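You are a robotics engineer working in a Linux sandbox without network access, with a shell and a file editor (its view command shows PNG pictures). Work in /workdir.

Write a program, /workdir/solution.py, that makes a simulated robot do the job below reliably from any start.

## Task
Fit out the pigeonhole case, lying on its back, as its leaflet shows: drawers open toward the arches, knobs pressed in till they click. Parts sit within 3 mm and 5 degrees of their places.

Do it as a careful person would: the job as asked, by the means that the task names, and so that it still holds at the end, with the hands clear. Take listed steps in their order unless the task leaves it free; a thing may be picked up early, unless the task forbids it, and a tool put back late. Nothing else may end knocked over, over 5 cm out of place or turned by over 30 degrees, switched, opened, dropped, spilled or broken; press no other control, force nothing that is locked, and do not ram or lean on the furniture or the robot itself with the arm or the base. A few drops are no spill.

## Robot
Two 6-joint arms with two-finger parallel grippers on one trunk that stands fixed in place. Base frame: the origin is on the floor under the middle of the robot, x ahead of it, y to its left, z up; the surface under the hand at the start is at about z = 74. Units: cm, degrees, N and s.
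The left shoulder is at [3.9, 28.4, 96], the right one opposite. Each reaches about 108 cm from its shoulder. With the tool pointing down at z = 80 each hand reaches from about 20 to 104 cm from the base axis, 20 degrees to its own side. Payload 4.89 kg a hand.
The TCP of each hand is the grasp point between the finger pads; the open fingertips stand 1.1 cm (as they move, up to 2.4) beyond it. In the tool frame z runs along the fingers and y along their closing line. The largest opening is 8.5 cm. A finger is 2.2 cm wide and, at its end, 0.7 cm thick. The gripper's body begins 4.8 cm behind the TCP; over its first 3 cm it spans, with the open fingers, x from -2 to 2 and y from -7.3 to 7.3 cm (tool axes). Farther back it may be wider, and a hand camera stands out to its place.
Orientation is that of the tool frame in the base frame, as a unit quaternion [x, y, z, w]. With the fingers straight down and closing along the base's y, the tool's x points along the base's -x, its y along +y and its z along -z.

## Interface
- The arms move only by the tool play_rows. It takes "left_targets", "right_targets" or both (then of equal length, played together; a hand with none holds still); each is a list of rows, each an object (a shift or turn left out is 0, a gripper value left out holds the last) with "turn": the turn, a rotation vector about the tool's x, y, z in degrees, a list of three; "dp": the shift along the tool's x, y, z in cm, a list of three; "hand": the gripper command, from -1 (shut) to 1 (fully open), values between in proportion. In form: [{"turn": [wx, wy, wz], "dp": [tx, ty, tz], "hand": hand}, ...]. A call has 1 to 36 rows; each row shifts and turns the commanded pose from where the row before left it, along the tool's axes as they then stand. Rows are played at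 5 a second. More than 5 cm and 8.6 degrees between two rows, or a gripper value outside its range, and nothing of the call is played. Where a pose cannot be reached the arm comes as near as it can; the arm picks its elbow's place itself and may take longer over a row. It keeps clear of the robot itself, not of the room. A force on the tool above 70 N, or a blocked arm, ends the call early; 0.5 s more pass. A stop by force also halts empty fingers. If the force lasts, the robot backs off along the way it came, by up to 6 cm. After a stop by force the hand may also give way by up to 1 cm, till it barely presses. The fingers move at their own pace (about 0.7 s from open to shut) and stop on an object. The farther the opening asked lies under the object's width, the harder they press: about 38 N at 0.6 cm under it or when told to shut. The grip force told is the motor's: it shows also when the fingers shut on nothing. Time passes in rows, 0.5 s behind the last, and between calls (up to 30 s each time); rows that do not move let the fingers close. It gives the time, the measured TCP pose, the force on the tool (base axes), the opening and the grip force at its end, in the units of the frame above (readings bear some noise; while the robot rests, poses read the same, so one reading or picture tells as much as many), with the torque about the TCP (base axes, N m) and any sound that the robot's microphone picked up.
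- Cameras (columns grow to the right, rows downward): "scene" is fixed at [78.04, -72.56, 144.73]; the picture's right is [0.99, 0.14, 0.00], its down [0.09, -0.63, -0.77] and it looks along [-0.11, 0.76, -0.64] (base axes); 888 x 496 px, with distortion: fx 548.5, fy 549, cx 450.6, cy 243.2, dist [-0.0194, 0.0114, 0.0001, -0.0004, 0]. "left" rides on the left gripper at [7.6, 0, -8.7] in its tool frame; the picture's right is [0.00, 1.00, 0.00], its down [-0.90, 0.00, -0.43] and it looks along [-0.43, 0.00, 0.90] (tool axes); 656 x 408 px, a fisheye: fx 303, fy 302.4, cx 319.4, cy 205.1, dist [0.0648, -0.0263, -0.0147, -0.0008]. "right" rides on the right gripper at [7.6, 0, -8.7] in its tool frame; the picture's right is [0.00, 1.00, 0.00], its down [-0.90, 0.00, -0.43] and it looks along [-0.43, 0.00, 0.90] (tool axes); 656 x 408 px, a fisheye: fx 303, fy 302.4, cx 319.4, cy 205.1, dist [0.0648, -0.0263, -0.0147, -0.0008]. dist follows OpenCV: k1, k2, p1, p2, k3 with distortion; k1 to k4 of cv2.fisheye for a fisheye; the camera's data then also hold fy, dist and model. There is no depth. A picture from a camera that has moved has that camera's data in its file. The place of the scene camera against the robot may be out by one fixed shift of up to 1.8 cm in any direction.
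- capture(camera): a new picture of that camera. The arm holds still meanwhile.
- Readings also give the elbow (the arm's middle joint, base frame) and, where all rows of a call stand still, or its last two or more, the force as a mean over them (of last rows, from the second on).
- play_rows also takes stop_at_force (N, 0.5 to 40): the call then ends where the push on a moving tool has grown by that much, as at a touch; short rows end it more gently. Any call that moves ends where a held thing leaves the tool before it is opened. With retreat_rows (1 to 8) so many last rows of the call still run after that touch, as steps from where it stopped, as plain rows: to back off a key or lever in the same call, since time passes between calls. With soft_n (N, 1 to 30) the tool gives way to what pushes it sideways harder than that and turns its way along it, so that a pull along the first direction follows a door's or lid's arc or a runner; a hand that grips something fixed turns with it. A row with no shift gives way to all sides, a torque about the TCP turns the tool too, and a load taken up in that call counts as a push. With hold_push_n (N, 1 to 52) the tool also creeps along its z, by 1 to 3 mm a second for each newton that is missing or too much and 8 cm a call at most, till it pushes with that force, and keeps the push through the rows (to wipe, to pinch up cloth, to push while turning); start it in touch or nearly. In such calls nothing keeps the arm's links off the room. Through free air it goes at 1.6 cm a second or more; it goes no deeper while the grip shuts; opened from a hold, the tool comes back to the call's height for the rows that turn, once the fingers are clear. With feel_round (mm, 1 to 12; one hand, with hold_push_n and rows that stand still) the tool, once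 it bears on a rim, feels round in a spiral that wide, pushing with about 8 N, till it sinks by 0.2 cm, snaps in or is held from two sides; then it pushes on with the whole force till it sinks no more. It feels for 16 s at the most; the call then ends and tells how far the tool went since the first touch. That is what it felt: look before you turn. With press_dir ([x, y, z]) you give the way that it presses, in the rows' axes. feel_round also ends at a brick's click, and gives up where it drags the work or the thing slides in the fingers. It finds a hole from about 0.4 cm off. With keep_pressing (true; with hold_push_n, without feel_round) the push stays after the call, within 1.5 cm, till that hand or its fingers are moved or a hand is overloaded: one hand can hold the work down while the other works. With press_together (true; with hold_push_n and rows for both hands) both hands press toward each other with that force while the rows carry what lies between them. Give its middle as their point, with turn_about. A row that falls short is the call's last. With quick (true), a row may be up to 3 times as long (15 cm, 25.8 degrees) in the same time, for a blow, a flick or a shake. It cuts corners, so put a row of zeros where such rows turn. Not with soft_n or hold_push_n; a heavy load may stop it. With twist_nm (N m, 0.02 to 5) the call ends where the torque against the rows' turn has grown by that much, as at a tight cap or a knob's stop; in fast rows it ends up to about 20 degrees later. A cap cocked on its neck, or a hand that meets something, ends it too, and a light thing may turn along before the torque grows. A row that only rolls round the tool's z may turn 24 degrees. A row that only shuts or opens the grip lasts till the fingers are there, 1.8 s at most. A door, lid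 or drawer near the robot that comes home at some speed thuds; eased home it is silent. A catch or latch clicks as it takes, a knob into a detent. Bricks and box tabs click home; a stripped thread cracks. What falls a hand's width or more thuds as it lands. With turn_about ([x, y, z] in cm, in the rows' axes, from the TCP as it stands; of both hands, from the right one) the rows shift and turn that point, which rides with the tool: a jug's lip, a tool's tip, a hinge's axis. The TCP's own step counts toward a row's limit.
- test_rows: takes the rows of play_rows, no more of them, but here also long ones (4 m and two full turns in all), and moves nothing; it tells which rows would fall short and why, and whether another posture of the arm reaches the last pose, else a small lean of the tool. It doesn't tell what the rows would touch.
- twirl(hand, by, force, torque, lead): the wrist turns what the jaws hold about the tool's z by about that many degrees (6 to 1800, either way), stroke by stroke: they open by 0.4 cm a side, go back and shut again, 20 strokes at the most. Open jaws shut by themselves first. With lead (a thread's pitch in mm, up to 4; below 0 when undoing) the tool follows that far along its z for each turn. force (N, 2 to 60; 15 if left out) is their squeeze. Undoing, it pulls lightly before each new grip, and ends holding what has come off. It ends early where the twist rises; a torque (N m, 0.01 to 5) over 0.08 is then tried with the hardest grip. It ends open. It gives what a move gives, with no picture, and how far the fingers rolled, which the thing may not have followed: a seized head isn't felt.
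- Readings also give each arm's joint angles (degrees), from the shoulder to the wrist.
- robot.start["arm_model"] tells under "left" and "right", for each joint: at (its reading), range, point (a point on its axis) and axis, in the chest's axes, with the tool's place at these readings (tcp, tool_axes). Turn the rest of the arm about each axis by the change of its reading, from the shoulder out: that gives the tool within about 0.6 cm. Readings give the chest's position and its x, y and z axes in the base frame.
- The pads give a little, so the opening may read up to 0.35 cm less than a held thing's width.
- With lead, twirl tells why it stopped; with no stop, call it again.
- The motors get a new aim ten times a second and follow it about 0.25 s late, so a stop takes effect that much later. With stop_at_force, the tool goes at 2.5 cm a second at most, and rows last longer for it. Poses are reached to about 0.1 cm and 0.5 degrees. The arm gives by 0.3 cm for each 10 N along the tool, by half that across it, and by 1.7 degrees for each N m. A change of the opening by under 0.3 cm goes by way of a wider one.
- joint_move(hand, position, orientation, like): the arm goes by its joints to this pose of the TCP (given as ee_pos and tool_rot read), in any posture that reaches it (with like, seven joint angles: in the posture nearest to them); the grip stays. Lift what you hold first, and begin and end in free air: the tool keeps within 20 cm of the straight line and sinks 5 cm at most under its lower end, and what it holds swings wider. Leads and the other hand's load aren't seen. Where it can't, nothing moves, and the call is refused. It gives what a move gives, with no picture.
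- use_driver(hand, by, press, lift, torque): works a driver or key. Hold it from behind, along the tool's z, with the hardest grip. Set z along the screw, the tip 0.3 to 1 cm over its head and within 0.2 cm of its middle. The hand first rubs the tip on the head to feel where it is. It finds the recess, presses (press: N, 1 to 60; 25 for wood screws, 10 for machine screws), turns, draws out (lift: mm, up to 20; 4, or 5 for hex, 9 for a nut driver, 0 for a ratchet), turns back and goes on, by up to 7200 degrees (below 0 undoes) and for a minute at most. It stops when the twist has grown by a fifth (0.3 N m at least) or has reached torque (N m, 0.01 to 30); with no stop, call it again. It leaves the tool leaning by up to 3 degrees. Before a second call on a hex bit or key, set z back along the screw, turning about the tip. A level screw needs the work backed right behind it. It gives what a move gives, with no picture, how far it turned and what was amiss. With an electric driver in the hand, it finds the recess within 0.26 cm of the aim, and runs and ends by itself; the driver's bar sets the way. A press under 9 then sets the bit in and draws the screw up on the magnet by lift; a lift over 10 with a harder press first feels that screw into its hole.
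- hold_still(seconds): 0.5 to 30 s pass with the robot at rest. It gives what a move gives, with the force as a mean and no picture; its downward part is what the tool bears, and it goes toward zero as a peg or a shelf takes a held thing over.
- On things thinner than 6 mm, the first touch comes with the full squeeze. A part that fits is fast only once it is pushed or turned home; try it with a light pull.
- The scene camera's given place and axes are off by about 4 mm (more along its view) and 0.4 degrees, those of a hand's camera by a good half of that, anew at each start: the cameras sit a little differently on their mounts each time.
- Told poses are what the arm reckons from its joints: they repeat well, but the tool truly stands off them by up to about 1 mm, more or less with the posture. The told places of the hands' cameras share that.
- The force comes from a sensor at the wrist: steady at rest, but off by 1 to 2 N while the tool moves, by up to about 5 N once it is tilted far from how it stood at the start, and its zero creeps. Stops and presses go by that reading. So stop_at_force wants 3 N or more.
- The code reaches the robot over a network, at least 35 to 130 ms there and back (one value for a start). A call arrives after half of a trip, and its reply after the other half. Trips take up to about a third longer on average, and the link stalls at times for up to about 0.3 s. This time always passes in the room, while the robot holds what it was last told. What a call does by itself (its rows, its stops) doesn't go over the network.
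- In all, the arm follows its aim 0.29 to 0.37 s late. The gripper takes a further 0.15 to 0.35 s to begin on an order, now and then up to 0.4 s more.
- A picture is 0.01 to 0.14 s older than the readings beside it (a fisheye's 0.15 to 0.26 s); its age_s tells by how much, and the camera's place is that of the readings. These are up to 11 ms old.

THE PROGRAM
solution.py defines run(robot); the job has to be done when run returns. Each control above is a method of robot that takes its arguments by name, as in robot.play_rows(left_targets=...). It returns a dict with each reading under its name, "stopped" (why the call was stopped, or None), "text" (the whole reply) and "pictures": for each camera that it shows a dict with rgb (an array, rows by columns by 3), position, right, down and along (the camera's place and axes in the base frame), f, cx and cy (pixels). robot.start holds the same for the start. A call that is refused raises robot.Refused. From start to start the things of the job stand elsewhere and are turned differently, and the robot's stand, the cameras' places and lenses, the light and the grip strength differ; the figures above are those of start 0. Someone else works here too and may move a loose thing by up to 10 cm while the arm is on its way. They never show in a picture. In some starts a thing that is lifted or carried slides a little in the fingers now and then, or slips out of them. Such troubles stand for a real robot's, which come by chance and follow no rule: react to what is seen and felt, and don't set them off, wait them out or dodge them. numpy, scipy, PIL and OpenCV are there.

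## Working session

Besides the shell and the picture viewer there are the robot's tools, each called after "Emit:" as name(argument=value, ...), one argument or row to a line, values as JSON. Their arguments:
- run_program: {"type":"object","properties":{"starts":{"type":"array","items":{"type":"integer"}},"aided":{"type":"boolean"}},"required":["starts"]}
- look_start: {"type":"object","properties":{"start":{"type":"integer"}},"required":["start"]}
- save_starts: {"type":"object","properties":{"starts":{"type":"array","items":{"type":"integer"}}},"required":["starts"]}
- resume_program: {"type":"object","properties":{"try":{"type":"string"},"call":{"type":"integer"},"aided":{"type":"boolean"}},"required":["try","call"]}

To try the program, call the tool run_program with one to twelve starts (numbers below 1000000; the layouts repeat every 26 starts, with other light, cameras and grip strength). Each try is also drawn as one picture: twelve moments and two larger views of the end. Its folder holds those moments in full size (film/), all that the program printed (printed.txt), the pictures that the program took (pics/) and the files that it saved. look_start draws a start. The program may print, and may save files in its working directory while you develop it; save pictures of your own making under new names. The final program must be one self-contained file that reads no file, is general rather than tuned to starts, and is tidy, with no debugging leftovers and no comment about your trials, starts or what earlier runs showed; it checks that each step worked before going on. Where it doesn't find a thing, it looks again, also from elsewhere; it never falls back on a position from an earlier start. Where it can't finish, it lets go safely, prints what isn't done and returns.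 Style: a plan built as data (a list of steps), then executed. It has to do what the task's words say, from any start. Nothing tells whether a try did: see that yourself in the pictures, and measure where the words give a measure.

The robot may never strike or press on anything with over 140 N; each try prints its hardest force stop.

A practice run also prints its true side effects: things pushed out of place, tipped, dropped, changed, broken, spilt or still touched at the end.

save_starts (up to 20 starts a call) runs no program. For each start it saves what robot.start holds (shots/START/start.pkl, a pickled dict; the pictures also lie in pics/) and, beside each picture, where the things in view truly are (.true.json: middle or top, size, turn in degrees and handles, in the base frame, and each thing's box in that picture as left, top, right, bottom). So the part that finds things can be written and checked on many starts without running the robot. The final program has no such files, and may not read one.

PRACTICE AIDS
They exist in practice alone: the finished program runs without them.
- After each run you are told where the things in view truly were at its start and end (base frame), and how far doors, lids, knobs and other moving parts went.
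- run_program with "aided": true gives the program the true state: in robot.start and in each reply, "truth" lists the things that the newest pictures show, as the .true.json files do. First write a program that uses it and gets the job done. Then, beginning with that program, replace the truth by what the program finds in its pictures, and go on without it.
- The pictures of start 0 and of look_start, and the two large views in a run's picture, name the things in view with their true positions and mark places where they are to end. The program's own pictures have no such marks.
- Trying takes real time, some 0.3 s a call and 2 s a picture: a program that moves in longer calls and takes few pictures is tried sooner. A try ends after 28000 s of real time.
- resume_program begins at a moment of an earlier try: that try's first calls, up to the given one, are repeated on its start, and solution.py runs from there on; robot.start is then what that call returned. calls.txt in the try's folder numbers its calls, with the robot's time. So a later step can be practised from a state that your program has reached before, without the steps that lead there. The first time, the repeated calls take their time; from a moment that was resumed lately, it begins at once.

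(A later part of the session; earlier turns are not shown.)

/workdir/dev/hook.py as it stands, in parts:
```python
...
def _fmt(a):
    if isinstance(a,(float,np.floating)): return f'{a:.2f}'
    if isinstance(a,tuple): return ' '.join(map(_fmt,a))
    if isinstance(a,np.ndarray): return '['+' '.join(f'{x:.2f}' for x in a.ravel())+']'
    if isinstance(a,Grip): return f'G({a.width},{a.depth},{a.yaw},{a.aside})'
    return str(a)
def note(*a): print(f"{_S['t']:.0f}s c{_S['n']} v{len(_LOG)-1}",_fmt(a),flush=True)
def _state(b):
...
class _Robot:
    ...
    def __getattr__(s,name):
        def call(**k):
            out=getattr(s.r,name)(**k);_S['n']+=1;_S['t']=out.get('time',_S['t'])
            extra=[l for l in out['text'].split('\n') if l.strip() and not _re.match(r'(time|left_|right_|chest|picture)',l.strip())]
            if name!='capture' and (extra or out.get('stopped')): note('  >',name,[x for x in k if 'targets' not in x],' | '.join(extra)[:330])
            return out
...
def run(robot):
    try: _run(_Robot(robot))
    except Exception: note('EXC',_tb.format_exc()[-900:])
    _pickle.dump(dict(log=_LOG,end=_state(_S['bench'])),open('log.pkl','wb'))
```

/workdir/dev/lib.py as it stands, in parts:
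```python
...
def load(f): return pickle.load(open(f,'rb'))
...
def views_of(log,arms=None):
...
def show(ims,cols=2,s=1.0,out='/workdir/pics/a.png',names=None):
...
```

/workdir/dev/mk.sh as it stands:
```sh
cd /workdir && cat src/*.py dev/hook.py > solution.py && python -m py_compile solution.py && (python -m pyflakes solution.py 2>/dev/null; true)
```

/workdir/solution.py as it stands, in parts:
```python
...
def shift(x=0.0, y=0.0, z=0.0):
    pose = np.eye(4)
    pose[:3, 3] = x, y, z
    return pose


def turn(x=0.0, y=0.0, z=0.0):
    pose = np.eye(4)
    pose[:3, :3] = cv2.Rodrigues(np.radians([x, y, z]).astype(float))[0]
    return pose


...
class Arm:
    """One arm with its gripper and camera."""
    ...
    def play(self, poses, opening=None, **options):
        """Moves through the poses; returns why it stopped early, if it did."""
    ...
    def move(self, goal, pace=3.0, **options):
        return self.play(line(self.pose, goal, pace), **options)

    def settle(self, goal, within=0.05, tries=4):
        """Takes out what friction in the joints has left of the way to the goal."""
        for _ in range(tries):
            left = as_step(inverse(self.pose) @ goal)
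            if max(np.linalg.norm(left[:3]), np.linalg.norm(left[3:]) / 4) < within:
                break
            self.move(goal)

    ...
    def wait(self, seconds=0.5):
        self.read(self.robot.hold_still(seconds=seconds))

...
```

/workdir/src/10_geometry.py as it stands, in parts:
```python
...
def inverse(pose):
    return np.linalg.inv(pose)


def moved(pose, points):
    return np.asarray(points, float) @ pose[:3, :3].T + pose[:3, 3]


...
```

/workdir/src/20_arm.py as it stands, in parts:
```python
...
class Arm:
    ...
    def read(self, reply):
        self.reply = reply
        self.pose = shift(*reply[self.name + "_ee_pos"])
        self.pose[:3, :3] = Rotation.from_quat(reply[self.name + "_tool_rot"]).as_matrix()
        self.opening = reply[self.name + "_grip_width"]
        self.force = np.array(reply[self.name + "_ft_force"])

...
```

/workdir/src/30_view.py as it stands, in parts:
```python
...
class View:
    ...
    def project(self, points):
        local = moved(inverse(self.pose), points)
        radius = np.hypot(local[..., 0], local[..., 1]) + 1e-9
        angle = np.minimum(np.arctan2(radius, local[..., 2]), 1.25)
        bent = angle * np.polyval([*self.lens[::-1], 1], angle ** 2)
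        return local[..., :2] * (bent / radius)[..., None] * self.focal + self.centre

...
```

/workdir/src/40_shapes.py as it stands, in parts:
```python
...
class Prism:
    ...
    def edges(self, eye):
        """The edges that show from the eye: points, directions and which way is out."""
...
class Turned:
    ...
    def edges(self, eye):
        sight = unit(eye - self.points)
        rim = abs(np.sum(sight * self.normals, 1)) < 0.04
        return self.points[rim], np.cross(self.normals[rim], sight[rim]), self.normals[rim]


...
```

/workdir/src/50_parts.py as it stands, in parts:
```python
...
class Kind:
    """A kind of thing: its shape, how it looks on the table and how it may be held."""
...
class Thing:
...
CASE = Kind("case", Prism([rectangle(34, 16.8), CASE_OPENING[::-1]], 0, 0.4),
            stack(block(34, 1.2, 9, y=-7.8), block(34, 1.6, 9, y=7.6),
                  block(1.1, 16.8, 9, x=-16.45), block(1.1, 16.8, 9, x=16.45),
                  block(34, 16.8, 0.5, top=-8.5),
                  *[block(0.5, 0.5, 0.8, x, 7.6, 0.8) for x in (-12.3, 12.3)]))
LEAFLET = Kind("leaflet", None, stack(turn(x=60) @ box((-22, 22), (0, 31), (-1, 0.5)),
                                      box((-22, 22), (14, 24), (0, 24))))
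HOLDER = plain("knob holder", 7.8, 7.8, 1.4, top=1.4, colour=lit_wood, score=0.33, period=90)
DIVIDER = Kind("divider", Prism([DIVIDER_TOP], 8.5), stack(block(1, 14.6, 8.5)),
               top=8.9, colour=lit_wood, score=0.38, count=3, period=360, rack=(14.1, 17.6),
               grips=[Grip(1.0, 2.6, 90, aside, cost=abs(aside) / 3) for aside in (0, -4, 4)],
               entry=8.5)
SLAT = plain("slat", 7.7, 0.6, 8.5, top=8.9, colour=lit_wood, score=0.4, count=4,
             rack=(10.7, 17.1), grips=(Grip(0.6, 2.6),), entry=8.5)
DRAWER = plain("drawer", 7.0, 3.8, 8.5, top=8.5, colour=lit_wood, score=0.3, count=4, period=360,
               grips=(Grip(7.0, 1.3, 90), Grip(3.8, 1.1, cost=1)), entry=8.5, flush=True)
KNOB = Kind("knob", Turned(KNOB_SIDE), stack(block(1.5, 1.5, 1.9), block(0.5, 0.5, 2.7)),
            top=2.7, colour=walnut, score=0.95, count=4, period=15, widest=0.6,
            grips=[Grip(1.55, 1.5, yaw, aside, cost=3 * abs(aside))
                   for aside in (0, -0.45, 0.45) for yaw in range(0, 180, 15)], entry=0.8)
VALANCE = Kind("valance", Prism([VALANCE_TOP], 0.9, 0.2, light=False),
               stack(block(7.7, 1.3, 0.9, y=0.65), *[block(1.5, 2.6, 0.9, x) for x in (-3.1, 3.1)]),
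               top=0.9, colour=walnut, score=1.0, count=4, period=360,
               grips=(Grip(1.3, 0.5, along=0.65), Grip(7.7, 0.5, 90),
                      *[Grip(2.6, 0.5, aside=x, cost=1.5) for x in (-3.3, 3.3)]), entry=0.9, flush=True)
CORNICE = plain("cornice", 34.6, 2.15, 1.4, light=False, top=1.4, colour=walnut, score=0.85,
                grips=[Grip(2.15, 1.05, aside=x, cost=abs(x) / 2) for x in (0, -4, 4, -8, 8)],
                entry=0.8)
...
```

Emit:
run_program(
  starts=[0,6,3],
  aided=true,
)

```text
start 0: the program ran to its end; ended at 424 s after 234 calls; force stops 0; side effects: case shelf2 is still touched; picture: runs/014_start0/film.png
truly, at the start (base frame, cm): pigeonhole case middle [64.9, 12.9, 79.2], turned -45.0 degrees; grooved divider middle [41.9, 37.0, 78.6], turned -45.0 degrees; grooved divider middle [45.3, 33.6, 78.6], turned -45.0 degrees; grooved divider middle [48.7, 30.2, 78.6], turned -45.0 degrees; shelf slat middle [79.7, -9.4, 78.6], turned -45.0 degrees; stamp drawer middle [28.6, 25.4, 78.2], turned -107.0 degrees; arched valance middle [46.8, 13.8, 74.4], turned 128.0 degrees; shelf slat middle [82.8, -6.3, 78.6], turned -45.0 degrees; stamp drawer middle [40.2, 9.5, 78.2], turned 38.0 degrees; arched valance middle [62.2, -15.7, 74.4], turned -10.0 degrees; shelf slat middle [85.9, -3.2, 78.6], turned -45.0 degrees; stamp drawer middle [33.9, 18.2, 78.2], turned -55.0 degrees; arched valance middle [59.2, -4.2, 74.4], turned -30.0 degrees; shelf slat middle [89.0, -0.1, 78.6], turned -45.0 degrees; stamp drawer middle [49.1, 1.0, 78.2], turned 127.0 degrees; arched valance middle [74.5, -9.1, 74.4], turned 137.0 degrees
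truly, at the end (base frame, cm): pigeonhole case middle [64.9, 12.9, 79.2], turned -45.0 degrees; grooved divider middle [70.5, 6.9, 79.0], turned -45.0 degrees; grooved divider middle [64.7, 12.7, 79.0], turned -45.0 degrees; grooved divider middle [59.0, 18.6, 79.1], turned -45.0 degrees; shelf slat middle [54.2, 19.6, 79.0], turned -45.0 degrees; stamp drawer middle [28.6, 25.4, 78.2], turned -107.0 degrees; arched valance middle [46.8, 13.8, 74.4], turned 128.0 degrees; shelf slat middle [59.9, 14.1, 86.8], turned -43.0 degrees; stamp drawer middle [40.2, 9.5, 78.2], turned 38.0 degrees; arched valance middle [62.2, -15.7, 74.4], turned -10.0 degrees; shelf slat middle [85.9, -3.2, 78.6], turned -45.0 degrees; stamp drawer middle [33.9, 18.2, 78.2], turned -55.0 degrees; arched valance middle [59.2, -4.2, 74.4], turned -30.0 degrees; shelf slat middle [89.0, -0.1, 78.6], turned -45.0 degrees; stamp drawer middle [49.1, 1.0, 78.2], turned 127.0 degrees; arched valance middle [74.5, -9.1, 74.4], turned 137.0 degrees
held 0.94 [-0.01 -0.01 0.04 -0.00 0.05 0.00]
395s c224 v54   > play_rows ['stop_at_force'] right joints allow a turn about the tool's z of: [90.0, -250.0]
396s c226 v55 case 0.92 [-0.01 0.01 0.00 0.00 0.00 -0.01]
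396s c226 v55 held 0.91 [-0.01 -0.01 0.03 -0.00 0.22 -0.00]
397s c227 v55   > play_rows [] right joints allow a turn about the tool's z of: [90.0, -250.0]
398s c228 v55   > play_rows [] right joints allow a turn about the tool's z of: [90.0, -250.0]
399s c229 v55   > play_rows [] right joints allow a turn about the tool's z of: [90.0, -250.0]
400s c230 v55   > play_rows [] right joints allow a turn about the tool's z of: [90.0, -250.0]
400s c230 v55 entry [0.02 0.01 8.98 -0.24 0.27 -0.28] [-0.40 0.30 0.10]
403s c231 v55   > play_rows ['stop_at_force'] right joints allow a turn about the tool's z of: [90.0, -250.0] | stopped in row 10 (right hand): the force on the tool changed by as much as was asked; the commanded pose now lies on the row's line, as far along as the tool got
403s c231 v55 touch [-0.04 0.01 8.36 0.21 0.09 -0.28] [-0.30 0.60 0.30]
420s c232 v55   > play_rows ['hold_push_n', 'feel_round'] right joints allow a turn about the tool's z of: [90.0, -250.0] | the right tool went since the first touch: [0.04, 0.16, -0.43]
420s c232 v55 felt [-0.15 0.13 7.92 0.27 0.24 3.06] [0.00 -0.50 7.80]
422s c233 v55   > play_rows ['stop_at_force'] right joints allow a turn about the tool's z of: [90.0, -250.0] | stopped in row 4 (right hand): the force on the tool changed by as much as was asked; the commanded pose now lies on the row's line, as far along as the tool got
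422s c233 v55 deep [0.18 0.18 7.49 -0.17 -0.19 1.93] [-0.30 1.10 0.20]
424s c234 v55   > play_rows ['stop_at_force'] right joints allow a turn about the tool's z of: [90.0, -250.0] | stopped in row 7 (right hand): the force on the tool changed by as much as was asked; the commanded pose now lies on the row's line, as far along as the tool got
424s c234 v55 home [0.19 0.19 7.42 0.02 0.26 2.08] [-0.20 0.80 0.60]
424s c234 v55 EXC Traceback (most recent call last):
  File "solution.py", line 1267, in run
    try: _run(_Robot(robot))
         ~~~~^^^^^^^^^^^^^^^
  File "solution.py", line 1227, in run
    fitter.fit_in(kind, place)
    ~~~~~~~~~~~~~^^^^^^^^^^^^^
  File "solution.py", line 1217, in fit_in
    return self.insert(move)
           ~~~~~~~~~~~^^^^^^
  File "solution.py", line 1180, in insert
    raise Trouble(f"the {kind.name} is stuck")
<run_path>.Trouble: the slat is stuck

start 6: the program ran to its end; ended at 444 s after 255 calls; force stops 0; side effects: case shelf4 is still touched; picture: runs/014_start6/film.png
truly, at the start (base frame, cm): pigeonhole case middle [60.0, -51.8, 79.2], turned -90.0 degrees; grooved divider middle [60.8, -18.5, 78.6], turned -90.0 degrees; grooved divider middle [60.8, -23.3, 78.6], turned -90.0 degrees; grooved divider middle [60.8, -28.1, 78.6], turned -90.0 degrees; shelf slat middle [54.7, -78.0, 78.6], turned -90.0 degrees; stamp drawer middle [42.7, -32.9, 78.2], turned 44.0 degrees; arched valance middle [43.1, -63.0, 74.4], turned -27.0 degrees; shelf slat middle [59.1, -78.0, 78.6], turned -90.0 degrees; stamp drawer middle [41.1, -19.9, 78.2], turned -147.0 degrees; arched valance middle [43.5, -74.9, 74.4], turned 17.0 degrees; shelf slat middle [63.5, -78.0, 78.6], turned -90.0 degrees; stamp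 drawer middle [76.6, -33.5, 78.2], turned 99.0 degrees; arched valance middle [42.2, -53.1, 74.4], turned 4.0 degrees; shelf slat middle [67.9, -78.0, 78.6], turned -90.0 degrees; stamp drawer middle [44.1, -42.9, 78.2], turned 165.0 degrees; arched valance middle [53.2, -91.4, 74.4], turned 139.0 degrees
truly, at the end (base frame, cm): pigeonhole case middle [60.0, -51.7, 79.2], turned -90.0 degrees; grooved divider middle [59.9, -59.9, 79.0], turned -90.0 degrees; grooved divider middle [59.8, -51.7, 79.0], turned -90.0 degrees; grooved divider middle [59.8, -43.5, 79.0], turned -90.0 degrees; shelf slat middle [57.1, -47.6, 79.0], turned 90.0 degrees; stamp drawer middle [42.7, -32.9, 78.2], turned 44.0 degrees; arched valance middle [43.1, -63.0, 74.4], turned -27.0 degrees; shelf slat middle [59.1, -78.0, 78.6], turned -90.0 degrees; stamp drawer middle [41.1, -19.9, 78.2], turned -147.0 degrees; arched valance middle [43.5, -74.9, 74.4], turned 17.0 degrees; shelf slat middle [57.2, -39.4, 79.0], turned -90.0 degrees; stamp drawer middle [76.6, -33.5, 78.2], turned 99.0 degrees; arched valance middle [42.2, -53.1, 74.4], turned 4.0 degrees; shelf slat middle [57.3, -55.4, 86.7], turned -87.0 degrees; stamp drawer middle [44.1, -42.9, 78.2], turned 165.0 degrees; walnut cornice middle [76.4, -80.1, 74.7], turned 85.0 degrees
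0.16 0.01 -0.00 -0.00 0.70 -0.00]
416s c245 v55   > play_rows ['stop_at_force'] right joints allow a turn about the tool's z of: [110.0, -230.0]
418s c247 v56 case 0.95 [0.01 -0.01 0.00 0.00 0.00 0.04]
418s c247 v56 held 0.79 [-0.17 0.02 0.01 -0.00 1.02 0.00]
419s c248 v56   > play_rows [] right joints allow a turn about the tool's z of: [110.0, -230.0]
420s c249 v56   > play_rows [] right joints allow a turn about the tool's z of: [110.0, -230.0]
420s c250 v56   > play_rows [] right joints allow a turn about the tool's z of: [110.0, -230.0]
421s c251 v56   > play_rows [] right joints allow a turn about the tool's z of: [110.0, -230.0]
421s c251 v56 entry [0.06 -0.02 8.97 -0.32 -0.16 0.37] [-0.10 0.50 -0.60]
424s c252 v56   > play_rows ['stop_at_force'] right joints allow a turn about the tool's z of: [110.0, -230.0] | stopped in row 9 (right hand): the force on the tool changed by as much as was asked; the commanded pose now lies on the row's line, as far along as the tool got
424s c252 v56 touch [0.05 0.03 8.42 0.16 0.16 -0.20] [-0.10 -0.10 0.80]
441s c253 v56   > play_rows ['hold_push_n', 'feel_round'] right joints allow a turn about the tool's z of: [110.0, -230.0] | the right tool went since the first touch: [0.09, -0.04, -0.75]
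441s c253 v56 felt [0.09 0.14 7.64 -0.57 1.86 3.29] [-0.50 -0.70 6.90]
442s c254 v56   > play_rows ['stop_at_force'] right joints allow a turn about the tool's z of: [110.0, -230.0] | stopped in row 4 (right hand): the force on the tool changed by as much as was asked; the commanded pose now lies on the row's line, as far along as the tool got
442s c254 v56 deep [0.36 0.16 7.28 -0.40 1.70 2.88] [-0.50 0.30 -0.90]
444s c255 v56   > play_rows ['stop_at_force'] right joints allow a turn about the tool's z of: [110.0, -230.0] | stopped in row 6 (right hand): the force on the tool changed by as much as was asked; the commanded pose now lies on the row's line, as far along as the tool got
444s c255 v56 home [0.37 0.17 7.12 -0.40 2.03 2.88] [-0.30 -0.20 0.00]
444s c255 v56 EXC Traceback (most recent call last):
  File "solution.py", line 1267, in run
    try: _run(_Robot(robot))
         ~~~~^^^^^^^^^^^^^^^
  File "solution.py", line 1227, in run
    fitter.fit_in(kind, place)
    ~~~~~~~~~~~~~^^^^^^^^^^^^^
  File "solution.py", line 1217, in fit_in
    return self.insert(move)
           ~~~~~~~~~~~^^^^^^
  File "solution.py", line 1180, in insert
    raise Trouble(f"the {kind.name} is stuck")
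<run_path>.Trouble: the slat is stuck

start 3: the program ran to its end; ended at 322 s after 177 calls; force stops 0; side effects: case divider3 is still touched; picture: runs/014_start3/film.png
truly, at the start (base frame, cm): pigeonhole case middle [67.9, 9.7, 79.2], turned -54.0 degrees; grooved divider middle [41.9, 29.9, 78.6], turned -45.0 degrees; grooved divider middle [45.3, 26.5, 78.6], turned -45.0 degrees; grooved divider middle [48.7, 23.1, 78.6], turned -45.0 degrees; shelf slat middle [79.7, -16.5, 78.6], turned -45.0 degrees; stamp drawer middle [29.3, 17.8, 78.2], turned -94.0 degrees; arched valance middle [54.8, -2.6, 74.4], turned 132.0 degrees; shelf slat middle [82.8, -13.4, 78.6], turned -45.0 degrees; stamp drawer middle [36.2, 11.3, 78.2], turned -123.0 degrees; arched valance middle [63.8, -23.3, 74.4], turned -126.0 degrees; shelf slat middle [85.9, -10.3, 78.6], turned -45.0 degrees; stamp drawer middle [45.8, 0.6, 78.2], turned 33.0 degrees; arched valance middle [61.0, -9.8, 74.4], turned -46.0 degrees; shelf slat middle [89.0, -7.1, 78.6], turned -45.0 degrees; stamp drawer middle [50.6, -10.5, 78.2], turned -13.0 degrees; arched valance middle [69.7, -18.7, 74.4], turned -54.0 degrees
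truly, at the end (base frame, cm): pigeonhole case middle [67.9, 9.7, 79.2], turned -54.0 degrees; grooved divider middle [67.6, 9.5, 79.0], turned -54.0 degrees; grooved divider middle [62.8, 16.2, 79.0], turned -54.0 degrees; grooved divider middle [72.0, 2.5, 84.6], turned -55.0 degrees; shelf slat middle [79.7, -16.5, 78.6], turned -45.0 degrees; stamp drawer middle [29.3, 17.8, 78.2], turned -94.0 degrees; arched valance middle [54.8, -2.6, 74.4], turned 132.0 degrees; shelf slat middle [82.8, -13.4, 78.6], turned -45.0 degrees; stamp drawer middle [36.2, 11.3, 78.2], turned -123.0 degrees; arched valance middle [63.8, -23.3, 74.4], turned -126.0 degrees; shelf slat middle [85.9, -10.3, 78.6], turned -45.0 degrees; stamp drawer middle [45.8, 0.6, 78.2], turned 33.0 degrees; arched valance middle [61.0, -9.8, 74.4], turned -46.0 degrees; shelf slat middle [89.0, -7.1, 78.6], turned -45.0 degrees; stamp drawer middle [50.6, -10.5, 78.2], turned -13.0 degrees; arched valance middle [69.7, -18.7, 74.4], turned -54.0 degrees
, -160.0]
304s c169 v44 case 0.94 [-0.01 0.02 0.00 0.00 0.00 -0.05]
304s c169 v44 held 0.59 [-0.00 -0.11 -0.02 -0.09 0.00 0.00]
305s c170 v44   > play_rows [] right joints allow a turn about the tool's z of: [180.0, -160.0]
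306s c171 v44   > play_rows [] right joints allow a turn about the tool's z of: [180.0, -160.0]
307s c172 v44   > play_rows [] right joints allow a turn about the tool's z of: [180.0, -160.0]
308s c173 v44   > play_rows [] right joints allow a turn about the tool's z of: [180.0, -160.0]
308s c173 v44 entry [-0.02 0.10 9.01 -0.40 -0.11 0.37] [0.10 -0.50 -0.90]
311s c174 v44   > play_rows ['stop_at_force'] right joints allow a turn about the tool's z of: [180.0, -160.0] | stopped in row 12 (right hand): the force on the tool changed by as much as was asked; the commanded pose now lies on the row's line, as far along as the tool got
311s c174 v44 touch [0.02 -0.01 8.32 -0.44 0.14 -0.10] [0.00 0.10 0.50]
317s c175 v44   > play_rows ['hold_push_n', 'feel_round'] right joints allow a turn about the tool's z of: [180.0, -160.0] | the right tool went since the first touch: [0.42, 0.22, -1.31] | stopped in row 3 (right hand): it sank and bears again, or is held from two sides; the commanded pose is now the measured one
317s c175 v44 felt [0.07 0.52 6.93 -8.71 0.28 -0.36] [0.90 -0.40 1.00]
319s c176 v44   > play_rows ['stop_at_force'] right joints allow a turn about the tool's z of: [180.0, -160.0] | stopped in row 7 (right hand): the force on the tool changed by as much as was asked; the commanded pose now lies on the row's line, as far along as the tool got
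319s c176 v44 deep [0.10 0.64 5.41 -8.46 0.32 -0.36] [0.70 -0.60 -0.50]
322s c177 v44   > play_rows ['stop_at_force'] right joints allow a turn about the tool's z of: [180.0, -160.0] | stopped in row 10 (right hand): the force on the tool changed by as much as was asked; the commanded pose now lies on the row's line, as far along as the tool got
322s c177 v44 home [0.11 0.53 4.87 -8.67 0.39 -0.36] [1.30 0.10 0.60]
322s c177 v44 EXC Traceback (most recent call last):
  File "solution.py", line 1267, in run
    try: _run(_Robot(robot))
         ~~~~^^^^^^^^^^^^^^^
  File "solution.py", line 1227, in run
    fitter.fit_in(kind, place)
    ~~~~~~~~~~~~~^^^^^^^^^^^^^
  File "solution.py", line 1217, in fit_in
    return self.insert(move)
           ~~~~~~~~~~~^^^^^^
  File "solution.py", line 1180, in insert
    raise Trouble(f"the {kind.name} is stuck")
<run_path>.Trouble: the divider is stuck
```

```bash
cd /workdir && python - <<'EOF'
p='dev/hook.py';s=open(p).read()
s=s.replace('''def note(*a): print(f"{_S['t']:.0f}s c{_S['n']} v{len(_LOG)-1}",_fmt(a),flush=True)''','''_NF=open('notes.txt','w')
def note(*a): print(f"{_S['t']:.0f}s c{_S['n']} v{len(_LOG)-1}",_fmt(a),flush=True,file=_NF)''')
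s=s.replace('''            if name!='capture' and (extra''','''            extra=[l.replace("the force on the tool changed by as much as was asked; the commanded pose now lies on the row's line, as far along as the tool got","F") for l in extra if 'joints allow' not in l]
            if name!='capture' and (extra''')
s=s.replace("    except Exception: note('EXC',_tb.format_exc()[-900:])","    except Exception as e: note('EXC',_tb.format_exc()[-900:]);print('EXC',repr(e))")
open(p,'w').write(s)
EOF
for n in 0 6 3; do echo == $n; grep -v -e 'joints allow.*\]$' -e '^ *File' -e '~~' runs/014_start$n/printed.txt | sed -e "s/[a-z]* joints allow[^|]*|//" -e "s/the force on the tool changed.*/F/" -e 's/-0.00/0/g' -e 's/0\.00/0/g' | grep -v '^[^0-9]' | cut -c1-150 | head -90; done | grep -v -e 'stop_at_force' | awk '{$1="";$2="";print}' | head -150
```

```text
 
  v26 move divider -8.20 right [48.71 30.13 82.92] G(1.0,2.6,90,0) -90 0
  v27 pick 0.77 0.76 [-0.04 0.16 -0.08 0 0 0.05]
  v28 pick 0.73 0.65 [0 -0.02 -0.12 0 0 0.02]
  v29 shut 1.00 [0 0.60 0] 0.66 [0 0.12 -0.05 -0.38 0 0]
  v30 case 0.99 [-0.02 0.06 0 0 0 0.06]
  v30 held 0.58 [-0.02 0.11 -0.05 -0.02 0 0]
  v31 case 0.95 [0 -0.01 0 0 0 -0.01]
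  v31 held 0.55 [-0.02 0.11 -0.06 -0.12 0 0]
  v31 entry [-0.03 0.02 9.00 0.11 -0.04 -0.14] [-0.30 0.40 -0.30]
  v31 touch [-0.01 -0.03 7.64 0.02 -0.26 -0.14] [-0.50 0.20 -0.50]
  v31 deep [0.01 -0.03 0.66 0.11 -0.04 -0.14] [-0.40 0.30 -0.60]
  v31 home [0.05 0.01 -0.16 0.11 -0.04 -0.14] [-0.50 0.40 2.70]
  v32 placed 0.55 [0.04 -0.04 -0.09 0 0 -0.15]
  v32 move divider 0 right [45.32 33.52 82.93] G(1.0,2.6,90,0) -90 0
  v33 pick 0.79 0.79 [-0.05 0.19 -0.12 0 0 -0.04]
  v34 pick 0.72 0.62 [0 -0.03 -0.12 0 0 0.01]
  v35 shut 1.00 [-0.30 0.40 0.10] 0.58 [-0.01 0.01 -0.08 -0.35 0 0]
  v36 case 0.99 [0.01 -0.05 0 0 0 0.01]
  v36 held 0.53 [-0.04 0.01 -0.11 -0.25 0 0]
  v37 case 0.96 [0 0.05 0 0 0 -0.08]
  v37 held 0.57 [-0.04 0.01 -0.11 -0.25 0 0]
  v37 entry [-0.02 -0.04 9.05 -0.34 -0.23 -0.07] [-0.30 0.40 -0.50]
  v37 touch [0.03 0.01 8.17 -0.17 0.19 0.04] [0.20 0.20 1.00]
  v37 deep [-0.01 -0.02 0.67 0.04 0.11 0.04] [2.20 1.00 1.70]
  v37 home [0.01 -0.05 -0.14 0.04 0.11 0.04] [1.40 0.90 -0.30]
  v38 placed 0.55 [-0.01 0.06 -0.22 0 0 -0.01]
  v38 move divider 8.20 right [41.94 36.91 82.94] G(1.0,2.6,90,0) -90 0
  v39 pick 0.83 0.84 [-0.08 0.18 -0.12 0 0 0.11]
  v40 pick 0.78 0.67 [0 -0.04 -0.06 0 0 -0.01]
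  v41 shut 1.00 [-0.10 0.60 -0.10] 0.64 [-0.01 0.05 -0.05 -0.35 0 0]
  v42 case 0.99 [0.04 -0.02 0 0 0 0.08]
  v42 held 0.50 [-0.02 0.03 -0.01 -0.08 0 0]
  v43 case 0.90 [-0.04 -0.03 0 0 0 0.02]
  v43 held 0.53 [-0.03 0.04 -0.03 -0.15 0 0]
  v43 entry [0.02 -0.02 8.97 -0.04 -0.11 -0.06] [-0.10 1.00 -0.50]
  v43 touch [-0.01 -0.01 8.25 -0.04 -0.11 -0.06] [0.30 1.40 0.70]
  v43 deep [0.01 0.01 0.61 -0.04 -0.11 -0.06] [-0.10 0.30 -0.80]
  v43 home [0.02 0.02 -0.14 0.06 -0.15 -0.06] [-0.50 0.40 0.60]
  v44 placed 0.61 [0.03 0.15 -0.16 0 0 -0.16]
  v44 move slat -12.30 right [79.63 -9.37 82.96] G(0.6,2.6,0.0,0.0) 180 0
  v45 pick 0.74 0.73 [0.13 -0.01 -0.02 0 0 0.16]
  v46 pick 0.71 0.71 [0.02 0 -0.08 0 0 -0.05]
  v47 shut 0.59 [-0.60 0.50 -0.50] 0.79 [-0.01 -0.01 -0.05 0 -0.22 0]
  v48 case 0.92 [0.05 0 0 0 0 -0.15]
  v48 held 0.77 [-0.06 0 -0.01 0 -0.05 0]
  v49 case 0.84 [0.01 -0.02 0 0 0 -0.03]
  v49 held 0.95 [-0.07 -0.01 0 0 -0.10 0]
  v49 entry [-0.02 0.01 8.96 -0.11 -0.04 -0.09] [-0.60 0.60 0.10]
  v49 touch [0.04 0.02 7.71 -0.11 -0.04 0.06] [-0.50 0.60 -0.10]
  v49 deep [0.03 0.01 0.67 -0.11 -0.04 -0.09] [-0.30 0.70 0.20]
  v49 home [0.06 0 0.01 -0.11 -0.04 -0.09] [-0.20 0.80 1.30]
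  v50 placed 0.37 [0 0.02 -0.07 0 0 0.31]
  v50 move slat -4.10 right [82.76 -6.29 82.96] G(0.6,2.6,0.0,0.0) 180 0
  v51 pick 0.80 0.78 [0.04 0 -0.03 0 0 -1.01]
  v52 pick 0.74 0.70 [0.04 0.01 -0.06 0 0 0.26]
  v53 shut 0.59 [-0.70 0.30 -0.20] 0.94 [0.04 -0.01 -0.01 0 -0.26 0]
  v54 case 0.95 [-0.02 0.02 0 0 0 0.09]
  v54 held 0.94 [-0.01 -0.01 0.04 0 0.05 0]
  v55 case 0.92 [-0.01 0.01 0 0 0 -0.01]
  v55 held 0.91 [-0.01 -0.01 0.03 0 0.22 0]
  v55 entry [0.02 0.01 8.98 -0.24 0.27 -0.28] [-0.40 0.30 0.10]
  v55 touch [-0.04 0.01 8.36 0.21 0.09 -0.28] [-0.30 0.60 0.30]
  v55 felt [-0.15 0.13 7.92 0.27 0.24 3.06] [0 -0.50 7.80]
  v55 deep [0.18 0.18 7.49 -0.17 -0.19 1.93] [-0.30 1.10 0.20]
  v55 home [0.19 0.19 7.42 0.02 0.26 2.08] [-0.20 0.80 0.60]
  v55 EXC Traceback (most recent call last):
 
 
  v21 move divider -8.20 right [60.74 -28.03 82.89] G(1.0,2.6,90,0) -90 0
  v22 pick 0.71 0.71 [0 0.01 -0.02 0 0 -0.04]
  v23 pick 0.70 0.64 [0 0.04 -0.07 0 0 -0.06]
  v24 shut 0.99 [-0.60 0.30 0.10] 0.67 [-0.04 0.09 -0.03 -0.20 0 0]
  v25 case 0.99 [-0.01 0 0 0 0 0.03]
  v25 held 0.48 [-0.06 0.12 -0.08 -0.13 0 0]
  v26 case 0.95 [-0.02 -0.04 0 0 0 -0.03]
  v26 held 0.58 [-0.06 0.12 -0.08 -0.25 0 0]
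  v26 entry [0.11 0 9.04 -0.11 -0.11 -0.08] [0.20 0 -1.00]
  v26 touch [-0.01 0.04 7.65 0.23 -0.23 -0.08] [0.40 -2.90 -0.20]
  v26 deep [0 0.07 0.68 0.23 0 -0.08] [-0.30 -5.40 1.40]
  v26 home [-0.02 0.08 -0.10 0.11 0.11 -0.08] [0.50 -0.70 0.40]
  v27 placed 0.72 [-0.06 -0.10 0.03 0 0 -0.14]
  v27 move divider 0 right [60.76 -23.27 82.94] G(1.0,2.6,90,0) -90 0
  v28 pick 0.74 0.76 [-0.05 0.08 -0.10 0 0 -0.12]
  v29 pick 0.69 0.51 [0 0 -0.12 0 0 0.03]
  v30 shut 0.99 [-0.30 -0.80 0.10] 0.59 [-0.05 -0.05 0.04 -0.42 0 0]
  v31 case 0.97 [-0.05 0.06 0 0 0 -0.03]
  v31 held 0.34 [-0.06 -0.01 -0.02 0.27 0 0]
  v32 case 0.99 [0 -0.03 0 0 0 0.02]
  v32 held 0.49 [-0.06 -0.01 -0.01 0.11 0 0]
  v32 entry [-0.01 0.03 9.01 0.11 0.11 0.50] [0.20 -0.20 -1.00]
  v32 touch [-0.01 0.03 8.10 -0.34 -0.23 -0.08] [0.60 -0.30 -1.30]
  v32 deep [0.02 -0.01 0.80 -0.11 -0.34 -0.08] [1.60 -1.90 0.90]
  v32 home [0.02 -0.02 -0.20 0 -0.34 -0.08] [-0.50 -0.30 2.90]
  v33 placed 0.67 [0 0 -0.13 0 0 -0.07]
  v33 move divider 8.20 right [60.78 -18.51 82.99] G(1.0,2.6,90,0) -90 0
  v34 pick 0.78 0.79 [-0.10 -0.03 -0.11 0 0 0.13]
  v35 pick 0.69 0.61 [0.01 0 -0.07 0 0 0.01]
  v36 shut 0.99 [0 -0.40 0] 0.61 [-0.05 0.03 0 -0.03 0 0]
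  v37 case 0.99 [0 -0.01 0 0 0 0.02]
  v37 held 0.57 [-0.04 0 0.10 0.30 0 0]
  v38 case 0.98 [-0.01 0 0 0 0 0]
  v38 held 0.54 [-0.04 0 0.09 0.27 0 0]
  v38 entry [-0.04 0.06 9.03 -0.57 0 0.01] [-0.10 -0.20 -1.20]
  v38 touch [0 -0.01 7.80 0.11 -0.11 -0.10] [0 -0.90 -0.60]
  v38 deep [0 0.07 0.54 0.11 -0.11 -0.10] [-0.40 -2.80 -0.30]
  v38 home [0.02 0.07 -0.08 0 -0.11 -0.10] [2.10 -3.10 2.60]
  v39 placed 0.75 [-0.02 0.19 0.07 0 0 -0.08]
  v39 move slat -12.30 right [63.52 -77.90 82.89] G(0.6,2.6,0.0,0.0) 180 0
  v40 pick 0.85 0.86 [0 0.01 -0.02 0 0 -0.21]
  v41 pick 0.83 0.85 [0.01 0.01 0 0 0 -0.05]
  v42 shut 0.61 [0.20 0.20 -0.20] 0.77 [0.03 0.02 0 0 -0.41 0]
  v43 case 0.96 [0.04 0 0 0 0 -0.09]
  v43 held 0.86 [0.02 0.01 0.02 0 -0.16 0]
  v44 case 0.93 [0.01 0.04 0 0 0 -0.10]
  v44 held 0.89 [0.03 0.01 0.02 0 -0.17 0]
  v44 entry [-0.01 0.07 8.99 -0.08 -0.24 -0.07] [0.10 0.20 -0.30]
  v44 touch [-0.03 -0.09 7.68 0.24 0.08 0.09] [-0.20 0.20 -0.30]
  v44 deep [-0.05 -0.09 0.66 0.24 0.08 0.09] [0 0.40 -0.20]
  v44 home [-0.07 -0.08 -0.04 0.32 0 0.09] [0.10 0.20 1.00]
  v45 placed 0.42 [0.02 -0.01 -0.03 0 0 0.14]
  v45 move slat -4.10 right [54.68 -77.90 82.96] G(0.6,2.6,0.0,0.0) 180 0
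  v46 pick 0.76 0.79 [-0.07 0.02 -0.04 0 0 -0.21]
  v47 pick 0.82 0.87 [0.01 0 -0.03 0 0 0.04]
  v48 shut 0.61 [0.30 0.40 0.20] 0.70 [-0.02 0.04 0.01 0 0.05 0]
  v49 case 0.97 [0 -0.01 0 0 0 0.18]
  v49 held 0.92 [0.02 0.01 0.03 0 -0.07 0]
  v50 case 0.97 [0 0 0 0 0 -0.02]
  v50 held 0.91 [0.01 0.02 0.06 0 -0.19 0]
  v50 entry [-0.02 0.01 9.06 -0.08 -0.08 -0.07] [0.10 -0.30 -0.20]
  v50 touch [-0.04 -0.08 8.33 0.08 0.24 -0.15] [0 0.30 0.20]
  v50 felt [-0.01 -0.02 0.31 0.08 0.24 0.26] [-0.50 0.20 -0.50]
  v50 home [-0.04 0.02 -0.05 0.08 0.08 0.26] [-0.70 1.00 4.50]
  v51 placed 0.66 [-0.01 0.07 -0.07 0 0 0.23]
  v51 move slat 4.10 right [67.95 -77.91 82.86] G(0.6,2.6,0.0,0.0) 180 0
  v52 pick 0.98 0.98 [0.22 -0.03 0 0 0 -0.41]
  v53 pick 0.80 0.77 [0.08 0 -0.02 0 0 -0.15]
  v54 shut 0.61 [-0.10 -0.10 -0.60] 0.85 [-0.07 0.02 0 0 0.22 0]
  v55 case 0.94 [-0.01 0.02 0 0 0 -0.07]
  v55 held 0.82 [-0.16 0.01 0 0 0.70 0]
  v56 case 0.95 [0.01 -0.01 0 0 0 0.04]
  v56 held 0.79 [-0.17 0.02 0.01 0 1.02 0]
  v56 entry [0.06 -0.02 8.97 -0.32 -0.16 0.37] [-0.10 0.50 -0.60]
  v56 touch [0.05 0.03 8.42 0.16 0.16 -0.20] [-0.10 -0.10 0.80]
  v56 felt [0.09 0.14 7.64 -0.57 1.86 3.29] [-0.50 -0.70 6.90]
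  v56 deep [0.36 0.16 7.28 -0.40 1.70 2.88] [-0.50 0.30 -0.90]
  v56 home [0.37 0.17 7.12 -0.40 2.03 2.88] [-0.30 -0.20 0]
  v56 EXC Traceback (most recent call last):
 
 
```

```bash
cd /workdir && cat >> dev/lib.py <<'EOF'
KN={k.name:k for k in(CASE,LEAFLET,HOLDER,DIVIDER,SLAT,DRAWER,KNOB,VALANCE,CORNICE)}
def run_of(name):
    D=load(glob.glob(f'/workdir/runs/{name}/log.pkl')[0]);V,arms=views_of(D['log'])
    for k,a in arms.items(): a.mount=D['end']['mounts'][k]
    for v,d in zip(V,D['log']):
        v.load=d['load'] and Thing(KN[d['load'][0]],d['load'][1])
        v.things=[Thing(KN.get(n) or Kind(n,None,bx),p,f) for n,p,f,bx in d['state']['things']] if d['state'] else []
    return V,arms,D
def zoom(v,p,w=110,h=80,s=4,over=()):
    u=v.project(np.array(p,float)) if len(p)==3 else np.array(p,float);M=np.array([[s,0,s*(w-u[0])],[0,s,s*(h-u[1])]])
    im=cv2.warpAffine(v.rgb,M,(int(2*w*s),int(2*h*s)),flags=cv2.INTER_CUBIC)
    for shape,pose in over:
        for q in v.project(moved(pose,shape.edges(moved(inverse(pose),v.eye))[0])):
            cv2.circle(im,tuple(np.int32(np.rint(M@[*q,1]))),1,(255,0,0),-1)
    return im
EOF
cat > dev/t19.py <<'EOF'
exec(open('/workdir/dev/lib.py').read())
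V,arms,D=run_of('014_start0')
v=V[55];w=V[50]
show([cv2.resize(V[55].rgb,None,fx=1.2,fy=1.2),cv2.resize(V[43].rgb,None,fx=1.2,fy=1.2),
 zoom(v,moved(v.hand@v.load.pose,(-3.85,0,-8.5)) if moved(v.load.pose,(-3.85,0,0))[0]>0 else moved(v.hand@v.load.pose,(3.85,0,-8.5)),49,35,8),
 zoom(w,moved(w.things[0].pose,(-16,-2.85,0)),49,35,8)],2)
EOF
python dev/t19.py
```

```text
(no output)
```

View /workdir/pics/a.png

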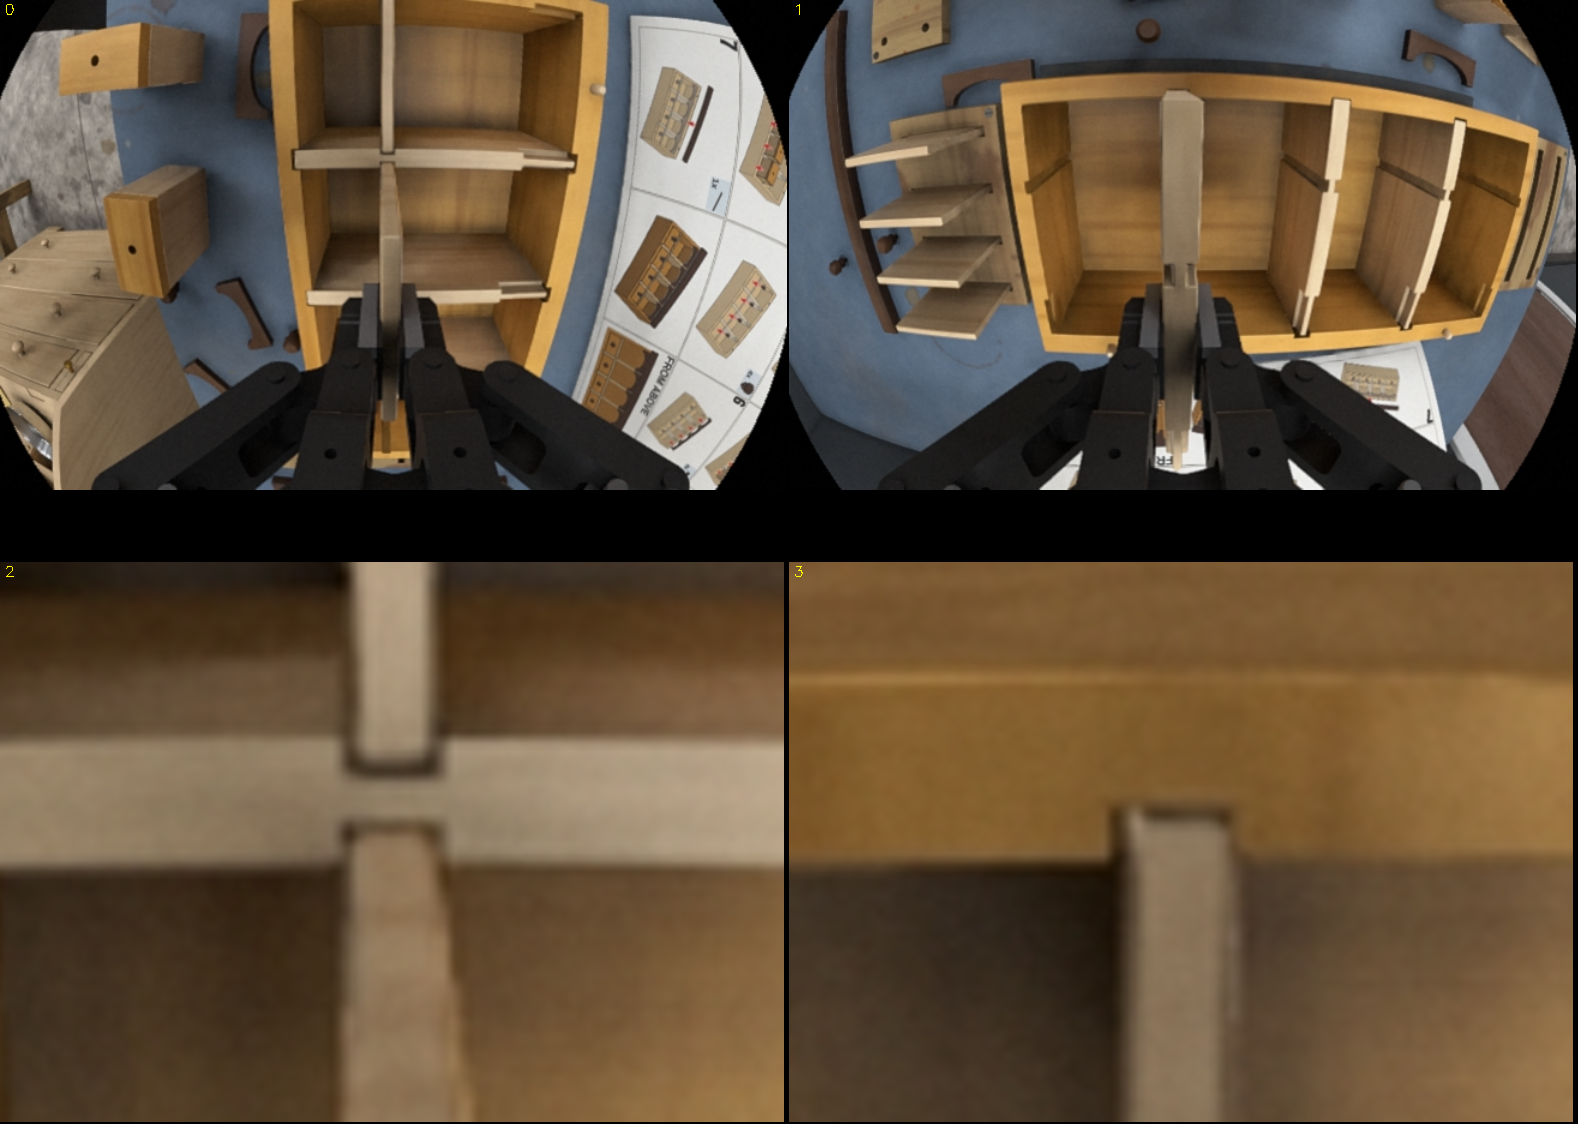

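```bash
cd /workdir && cat > dev/exp1.py <<'EOF'
def run(robot):
    st=dict(robot.start);st.setdefault('chest position',[0,0,96])
    a=Arm.__new__(Arm);a.robot=robot;a.name='right';a.side=-1;a.read(st)
    P0=a.pose.copy();np.set_printoptions(precision=2,suppress=True,linewidth=200)
    f=open('notes.txt','w')
    R=P0[:3,:3];a.wait();F0=a.force;T0=np.array(a.reply['right_wrist_torque'])
    for dx,dy,dyaw in [(0,0,0),(.1,0,0),(.2,0,0),(.3,0,0),(-.1,0,0),(-.2,0,0),(-.3,0,0),(0,.1,0),(0,.2,0),(0,.3,0),(0,-.1,0),(0,-.2,0),(0,-.3,0),(0,0,0)]:
        G=P0@shift(dx,dy,0.2)@turn(z=dyaw);a.settle(G);out=[]
        for k in range(14):
            a.play([a.pose@shift(z=.08),a.pose@shift(z=.08),a.pose@shift(z=.08)])
            F=R.T@(a.force-F0);T=R.T@(np.array(a.reply['right_wrist_torque'])-T0)
            b=(inverse(P0)@a.pose@shift(z=8.3))[:3,3]-[0,0,8.8]
            if abs(F[2])>1.2 or k==13: out.append(f'b={b} F={F.round(1)} Ty={T[1]:.2f} Tz={T[2]:.2f}')
            if abs(F[2])>9: break
        print(dx,dy,dyaw,len(out),out[0],'\n      ',out[-1],file=f,flush=True)
        a.move(P0@shift(dx,dy,0),.3)
EOF
cat src/00* src/10* src/20* dev/exp1.py > solution.py
```

```text
(no output)
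```

Emit:
resume_program(
  try="014_start0",
  call=230,
  aided=true,
)

```text
start 0: the program ran to its end; ended at 721 s after 254 calls; force stops 0; side effects: case shelf2 is still touched; picture: runs/015_start0/film.png
truly, at the start (base frame, cm): pigeonhole case middle [64.9, 12.9, 79.2], turned -45.0 degrees; grooved divider middle [41.9, 37.0, 78.6], turned -45.0 degrees; grooved divider middle [45.3, 33.6, 78.6], turned -45.0 degrees; grooved divider middle [48.7, 30.2, 78.6], turned -45.0 degrees; shelf slat middle [79.7, -9.4, 78.6], turned -45.0 degrees; stamp drawer middle [28.6, 25.4, 78.2], turned -107.0 degrees; arched valance middle [46.8, 13.8, 74.4], turned 128.0 degrees; shelf slat middle [82.8, -6.3, 78.6], turned -45.0 degrees; stamp drawer middle [40.2, 9.5, 78.2], turned 38.0 degrees; arched valance middle [62.2, -15.7, 74.4], turned -10.0 degrees; shelf slat middle [85.9, -3.2, 78.6], turned -45.0 degrees; stamp drawer middle [33.9, 18.2, 78.2], turned -55.0 degrees; arched valance middle [59.2, -4.2, 74.4], turned -30.0 degrees; shelf slat middle [89.0, -0.1, 78.6], turned -45.0 degrees; stamp drawer middle [49.1, 1.0, 78.2], turned 127.0 degrees; arched valance middle [74.5, -9.1, 74.4], turned 137.0 degrees
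truly, at the end (base frame, cm): pigeonhole case middle [64.9, 12.9, 79.2], turned -45.0 degrees; grooved divider middle [70.5, 6.9, 79.0], turned -45.0 degrees; grooved divider middle [64.7, 12.7, 79.0], turned -45.0 degrees; grooved divider middle [59.0, 18.6, 79.0], turned -45.0 degrees; shelf slat middle [54.2, 19.6, 79.0], turned -45.0 degrees; stamp drawer middle [28.6, 25.4, 78.2], turned -107.0 degrees; arched valance middle [46.8, 13.8, 74.4], turned 128.0 degrees; shelf slat middle [59.8, 13.9, 87.8], turned -45.0 degrees; stamp drawer middle [40.2, 9.5, 78.2], turned 38.0 degrees; arched valance middle [62.2, -15.7, 74.4], turned -10.0 degrees; shelf slat middle [85.9, -3.2, 78.6], turned -45.0 degrees; stamp drawer middle [33.9, 18.2, 78.2], turned -55.0 degrees; arched valance middle [59.2, -4.2, 74.4], turned -30.0 degrees; shelf slat middle [89.0, -0.1, 78.6], turned -45.0 degrees; stamp drawer middle [49.1, 1.0, 78.2], turned 127.0 degrees; arched valance middle [74.5, -9.1, 74.4], turned 137.0 degrees
```

```bash
cd /workdir; cat $(ls -d runs/* | tail -1)/notes.txt
```

```text
0 0 0 6 b=[0.02 0.02 0.11] F=[ 1.5  0.5 -2.9] Ty=0.00 Tz=-0.02 
       b=[0.03 0.02 0.12] F=[  2.2   0.3 -10.2] Ty=0.03 Tz=-0.02
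0.1 0 0 8 b=[0.07 0.06 0.03] F=[-0.3  0.2 -2.4] Ty=0.16 Tz=-0.01 
       b=[0.1  0.09 0.12] F=[ -1.3   0.  -10.3] Ty=0.16 Tz=-0.00
0.2 0 0 8 b=[0.25 0.07 0.14] F=[ 0.5  0.2 -1.9] Ty=-0.04 Tz=0.00 
       b=[0.17 0.12 0.25] F=[-1.4 -0.2 -9. ] Ty=0.26 Tz=-0.03
0.3 0 0 7 b=[ 0.31 -0.07  0.18] F=[ 0.2  0.5 -1.9] Ty=0.03 Tz=0.00 
       b=[ 0.26 -0.02  0.29] F=[-0.6  0.  -9.1] Ty=0.25 Tz=-0.01
-0.1 0 0 7 b=[-0.07 -0.06  0.3 ] F=[ 0.6  0.4 -3.1] Ty=-0.02 Tz=-0.01 
       b=[-0.14  0.01  0.42] F=[-1.7 -0.8 -9.8] Ty=0.25 Tz=-0.03
-0.2 0 0 5 b=[-0.28  0.05  0.42] F=[ 0.2  0.1 -3. ] Ty=0.09 Tz=0.01 
       b=[-0.27  0.04  0.48] F=[-1.   0.2 -9.1] Ty=0.21 Tz=-0.00
-0.3 0 0 5 b=[-0.32  0.03  0.44] F=[ 0.2  0.6 -3.4] Ty=0.04 Tz=-0.01 
       b=[-0.31  0.05  0.46] F=[-0.2 -0.2 -7.1] Ty=0.17 Tz=-0.01
0 0.1 0 6 b=[-0.1   0.03  0.43] F=[ 0.3 -0.  -1.4] Ty=-0.01 Tz=-0.01 
       b=[-0.09  0.09  0.47] F=[-0.2 -0.7 -8.2] Ty=0.18 Tz=-0.03
0 0.2 0 5 b=[0.   0.27 0.39] F=[-0.2  0.2 -1.9] Ty=0.08 Tz=-0.01 
       b=[0.01 0.31 0.41] F=[-0.5 -0.3 -9.2] Ty=0.27 Tz=-0.05
0 0.3 0 4 b=[0.01 0.35 0.46] F=[-0.   0.9 -3.4] Ty=0.04 Tz=-0.01 
       b=[0.01 0.36 0.48] F=[-0.2  0.5 -6.9] Ty=0.14 Tz=-0.02
0 -0.1 0 5 b=[ 0.03 -0.07  0.46] F=[ 0.2  0.4 -2.4] Ty=-0.01 Tz=-0.01 
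       b=[ 0.04 -0.03  0.48] F=[ 0.  -0.9 -7.2] Ty=0.13 Tz=-0.03
0 -0.2 0 5 b=[-0.03 -0.21  0.42] F=[-0.1  0.1 -3.7] Ty=0.02 Tz=-0.01 
       b=[-0.03 -0.18  0.44] F=[ 0.  -0.  -7.3] Ty=0.11 Tz=-0.02
0 -0.3 0 5 b=[-0.08 -0.35  0.43] F=[ 0.3  0.3 -2.3] Ty=0.01 Tz=-0.01 
       b=[-0.04 -0.28  0.45] F=[-1.1 -0.3 -8.4] Ty=0.18 Tz=0.02
0 0 0 5 b=[-0.01  0.01  0.48] F=[-0.1 -0.  -2.5] Ty=0.02 Tz=-0.01 
       b=[-0.02  0.04  0.49] F=[ 0.2 -0.4 -7.5] Ty=0.13 Tz=-0.03
```

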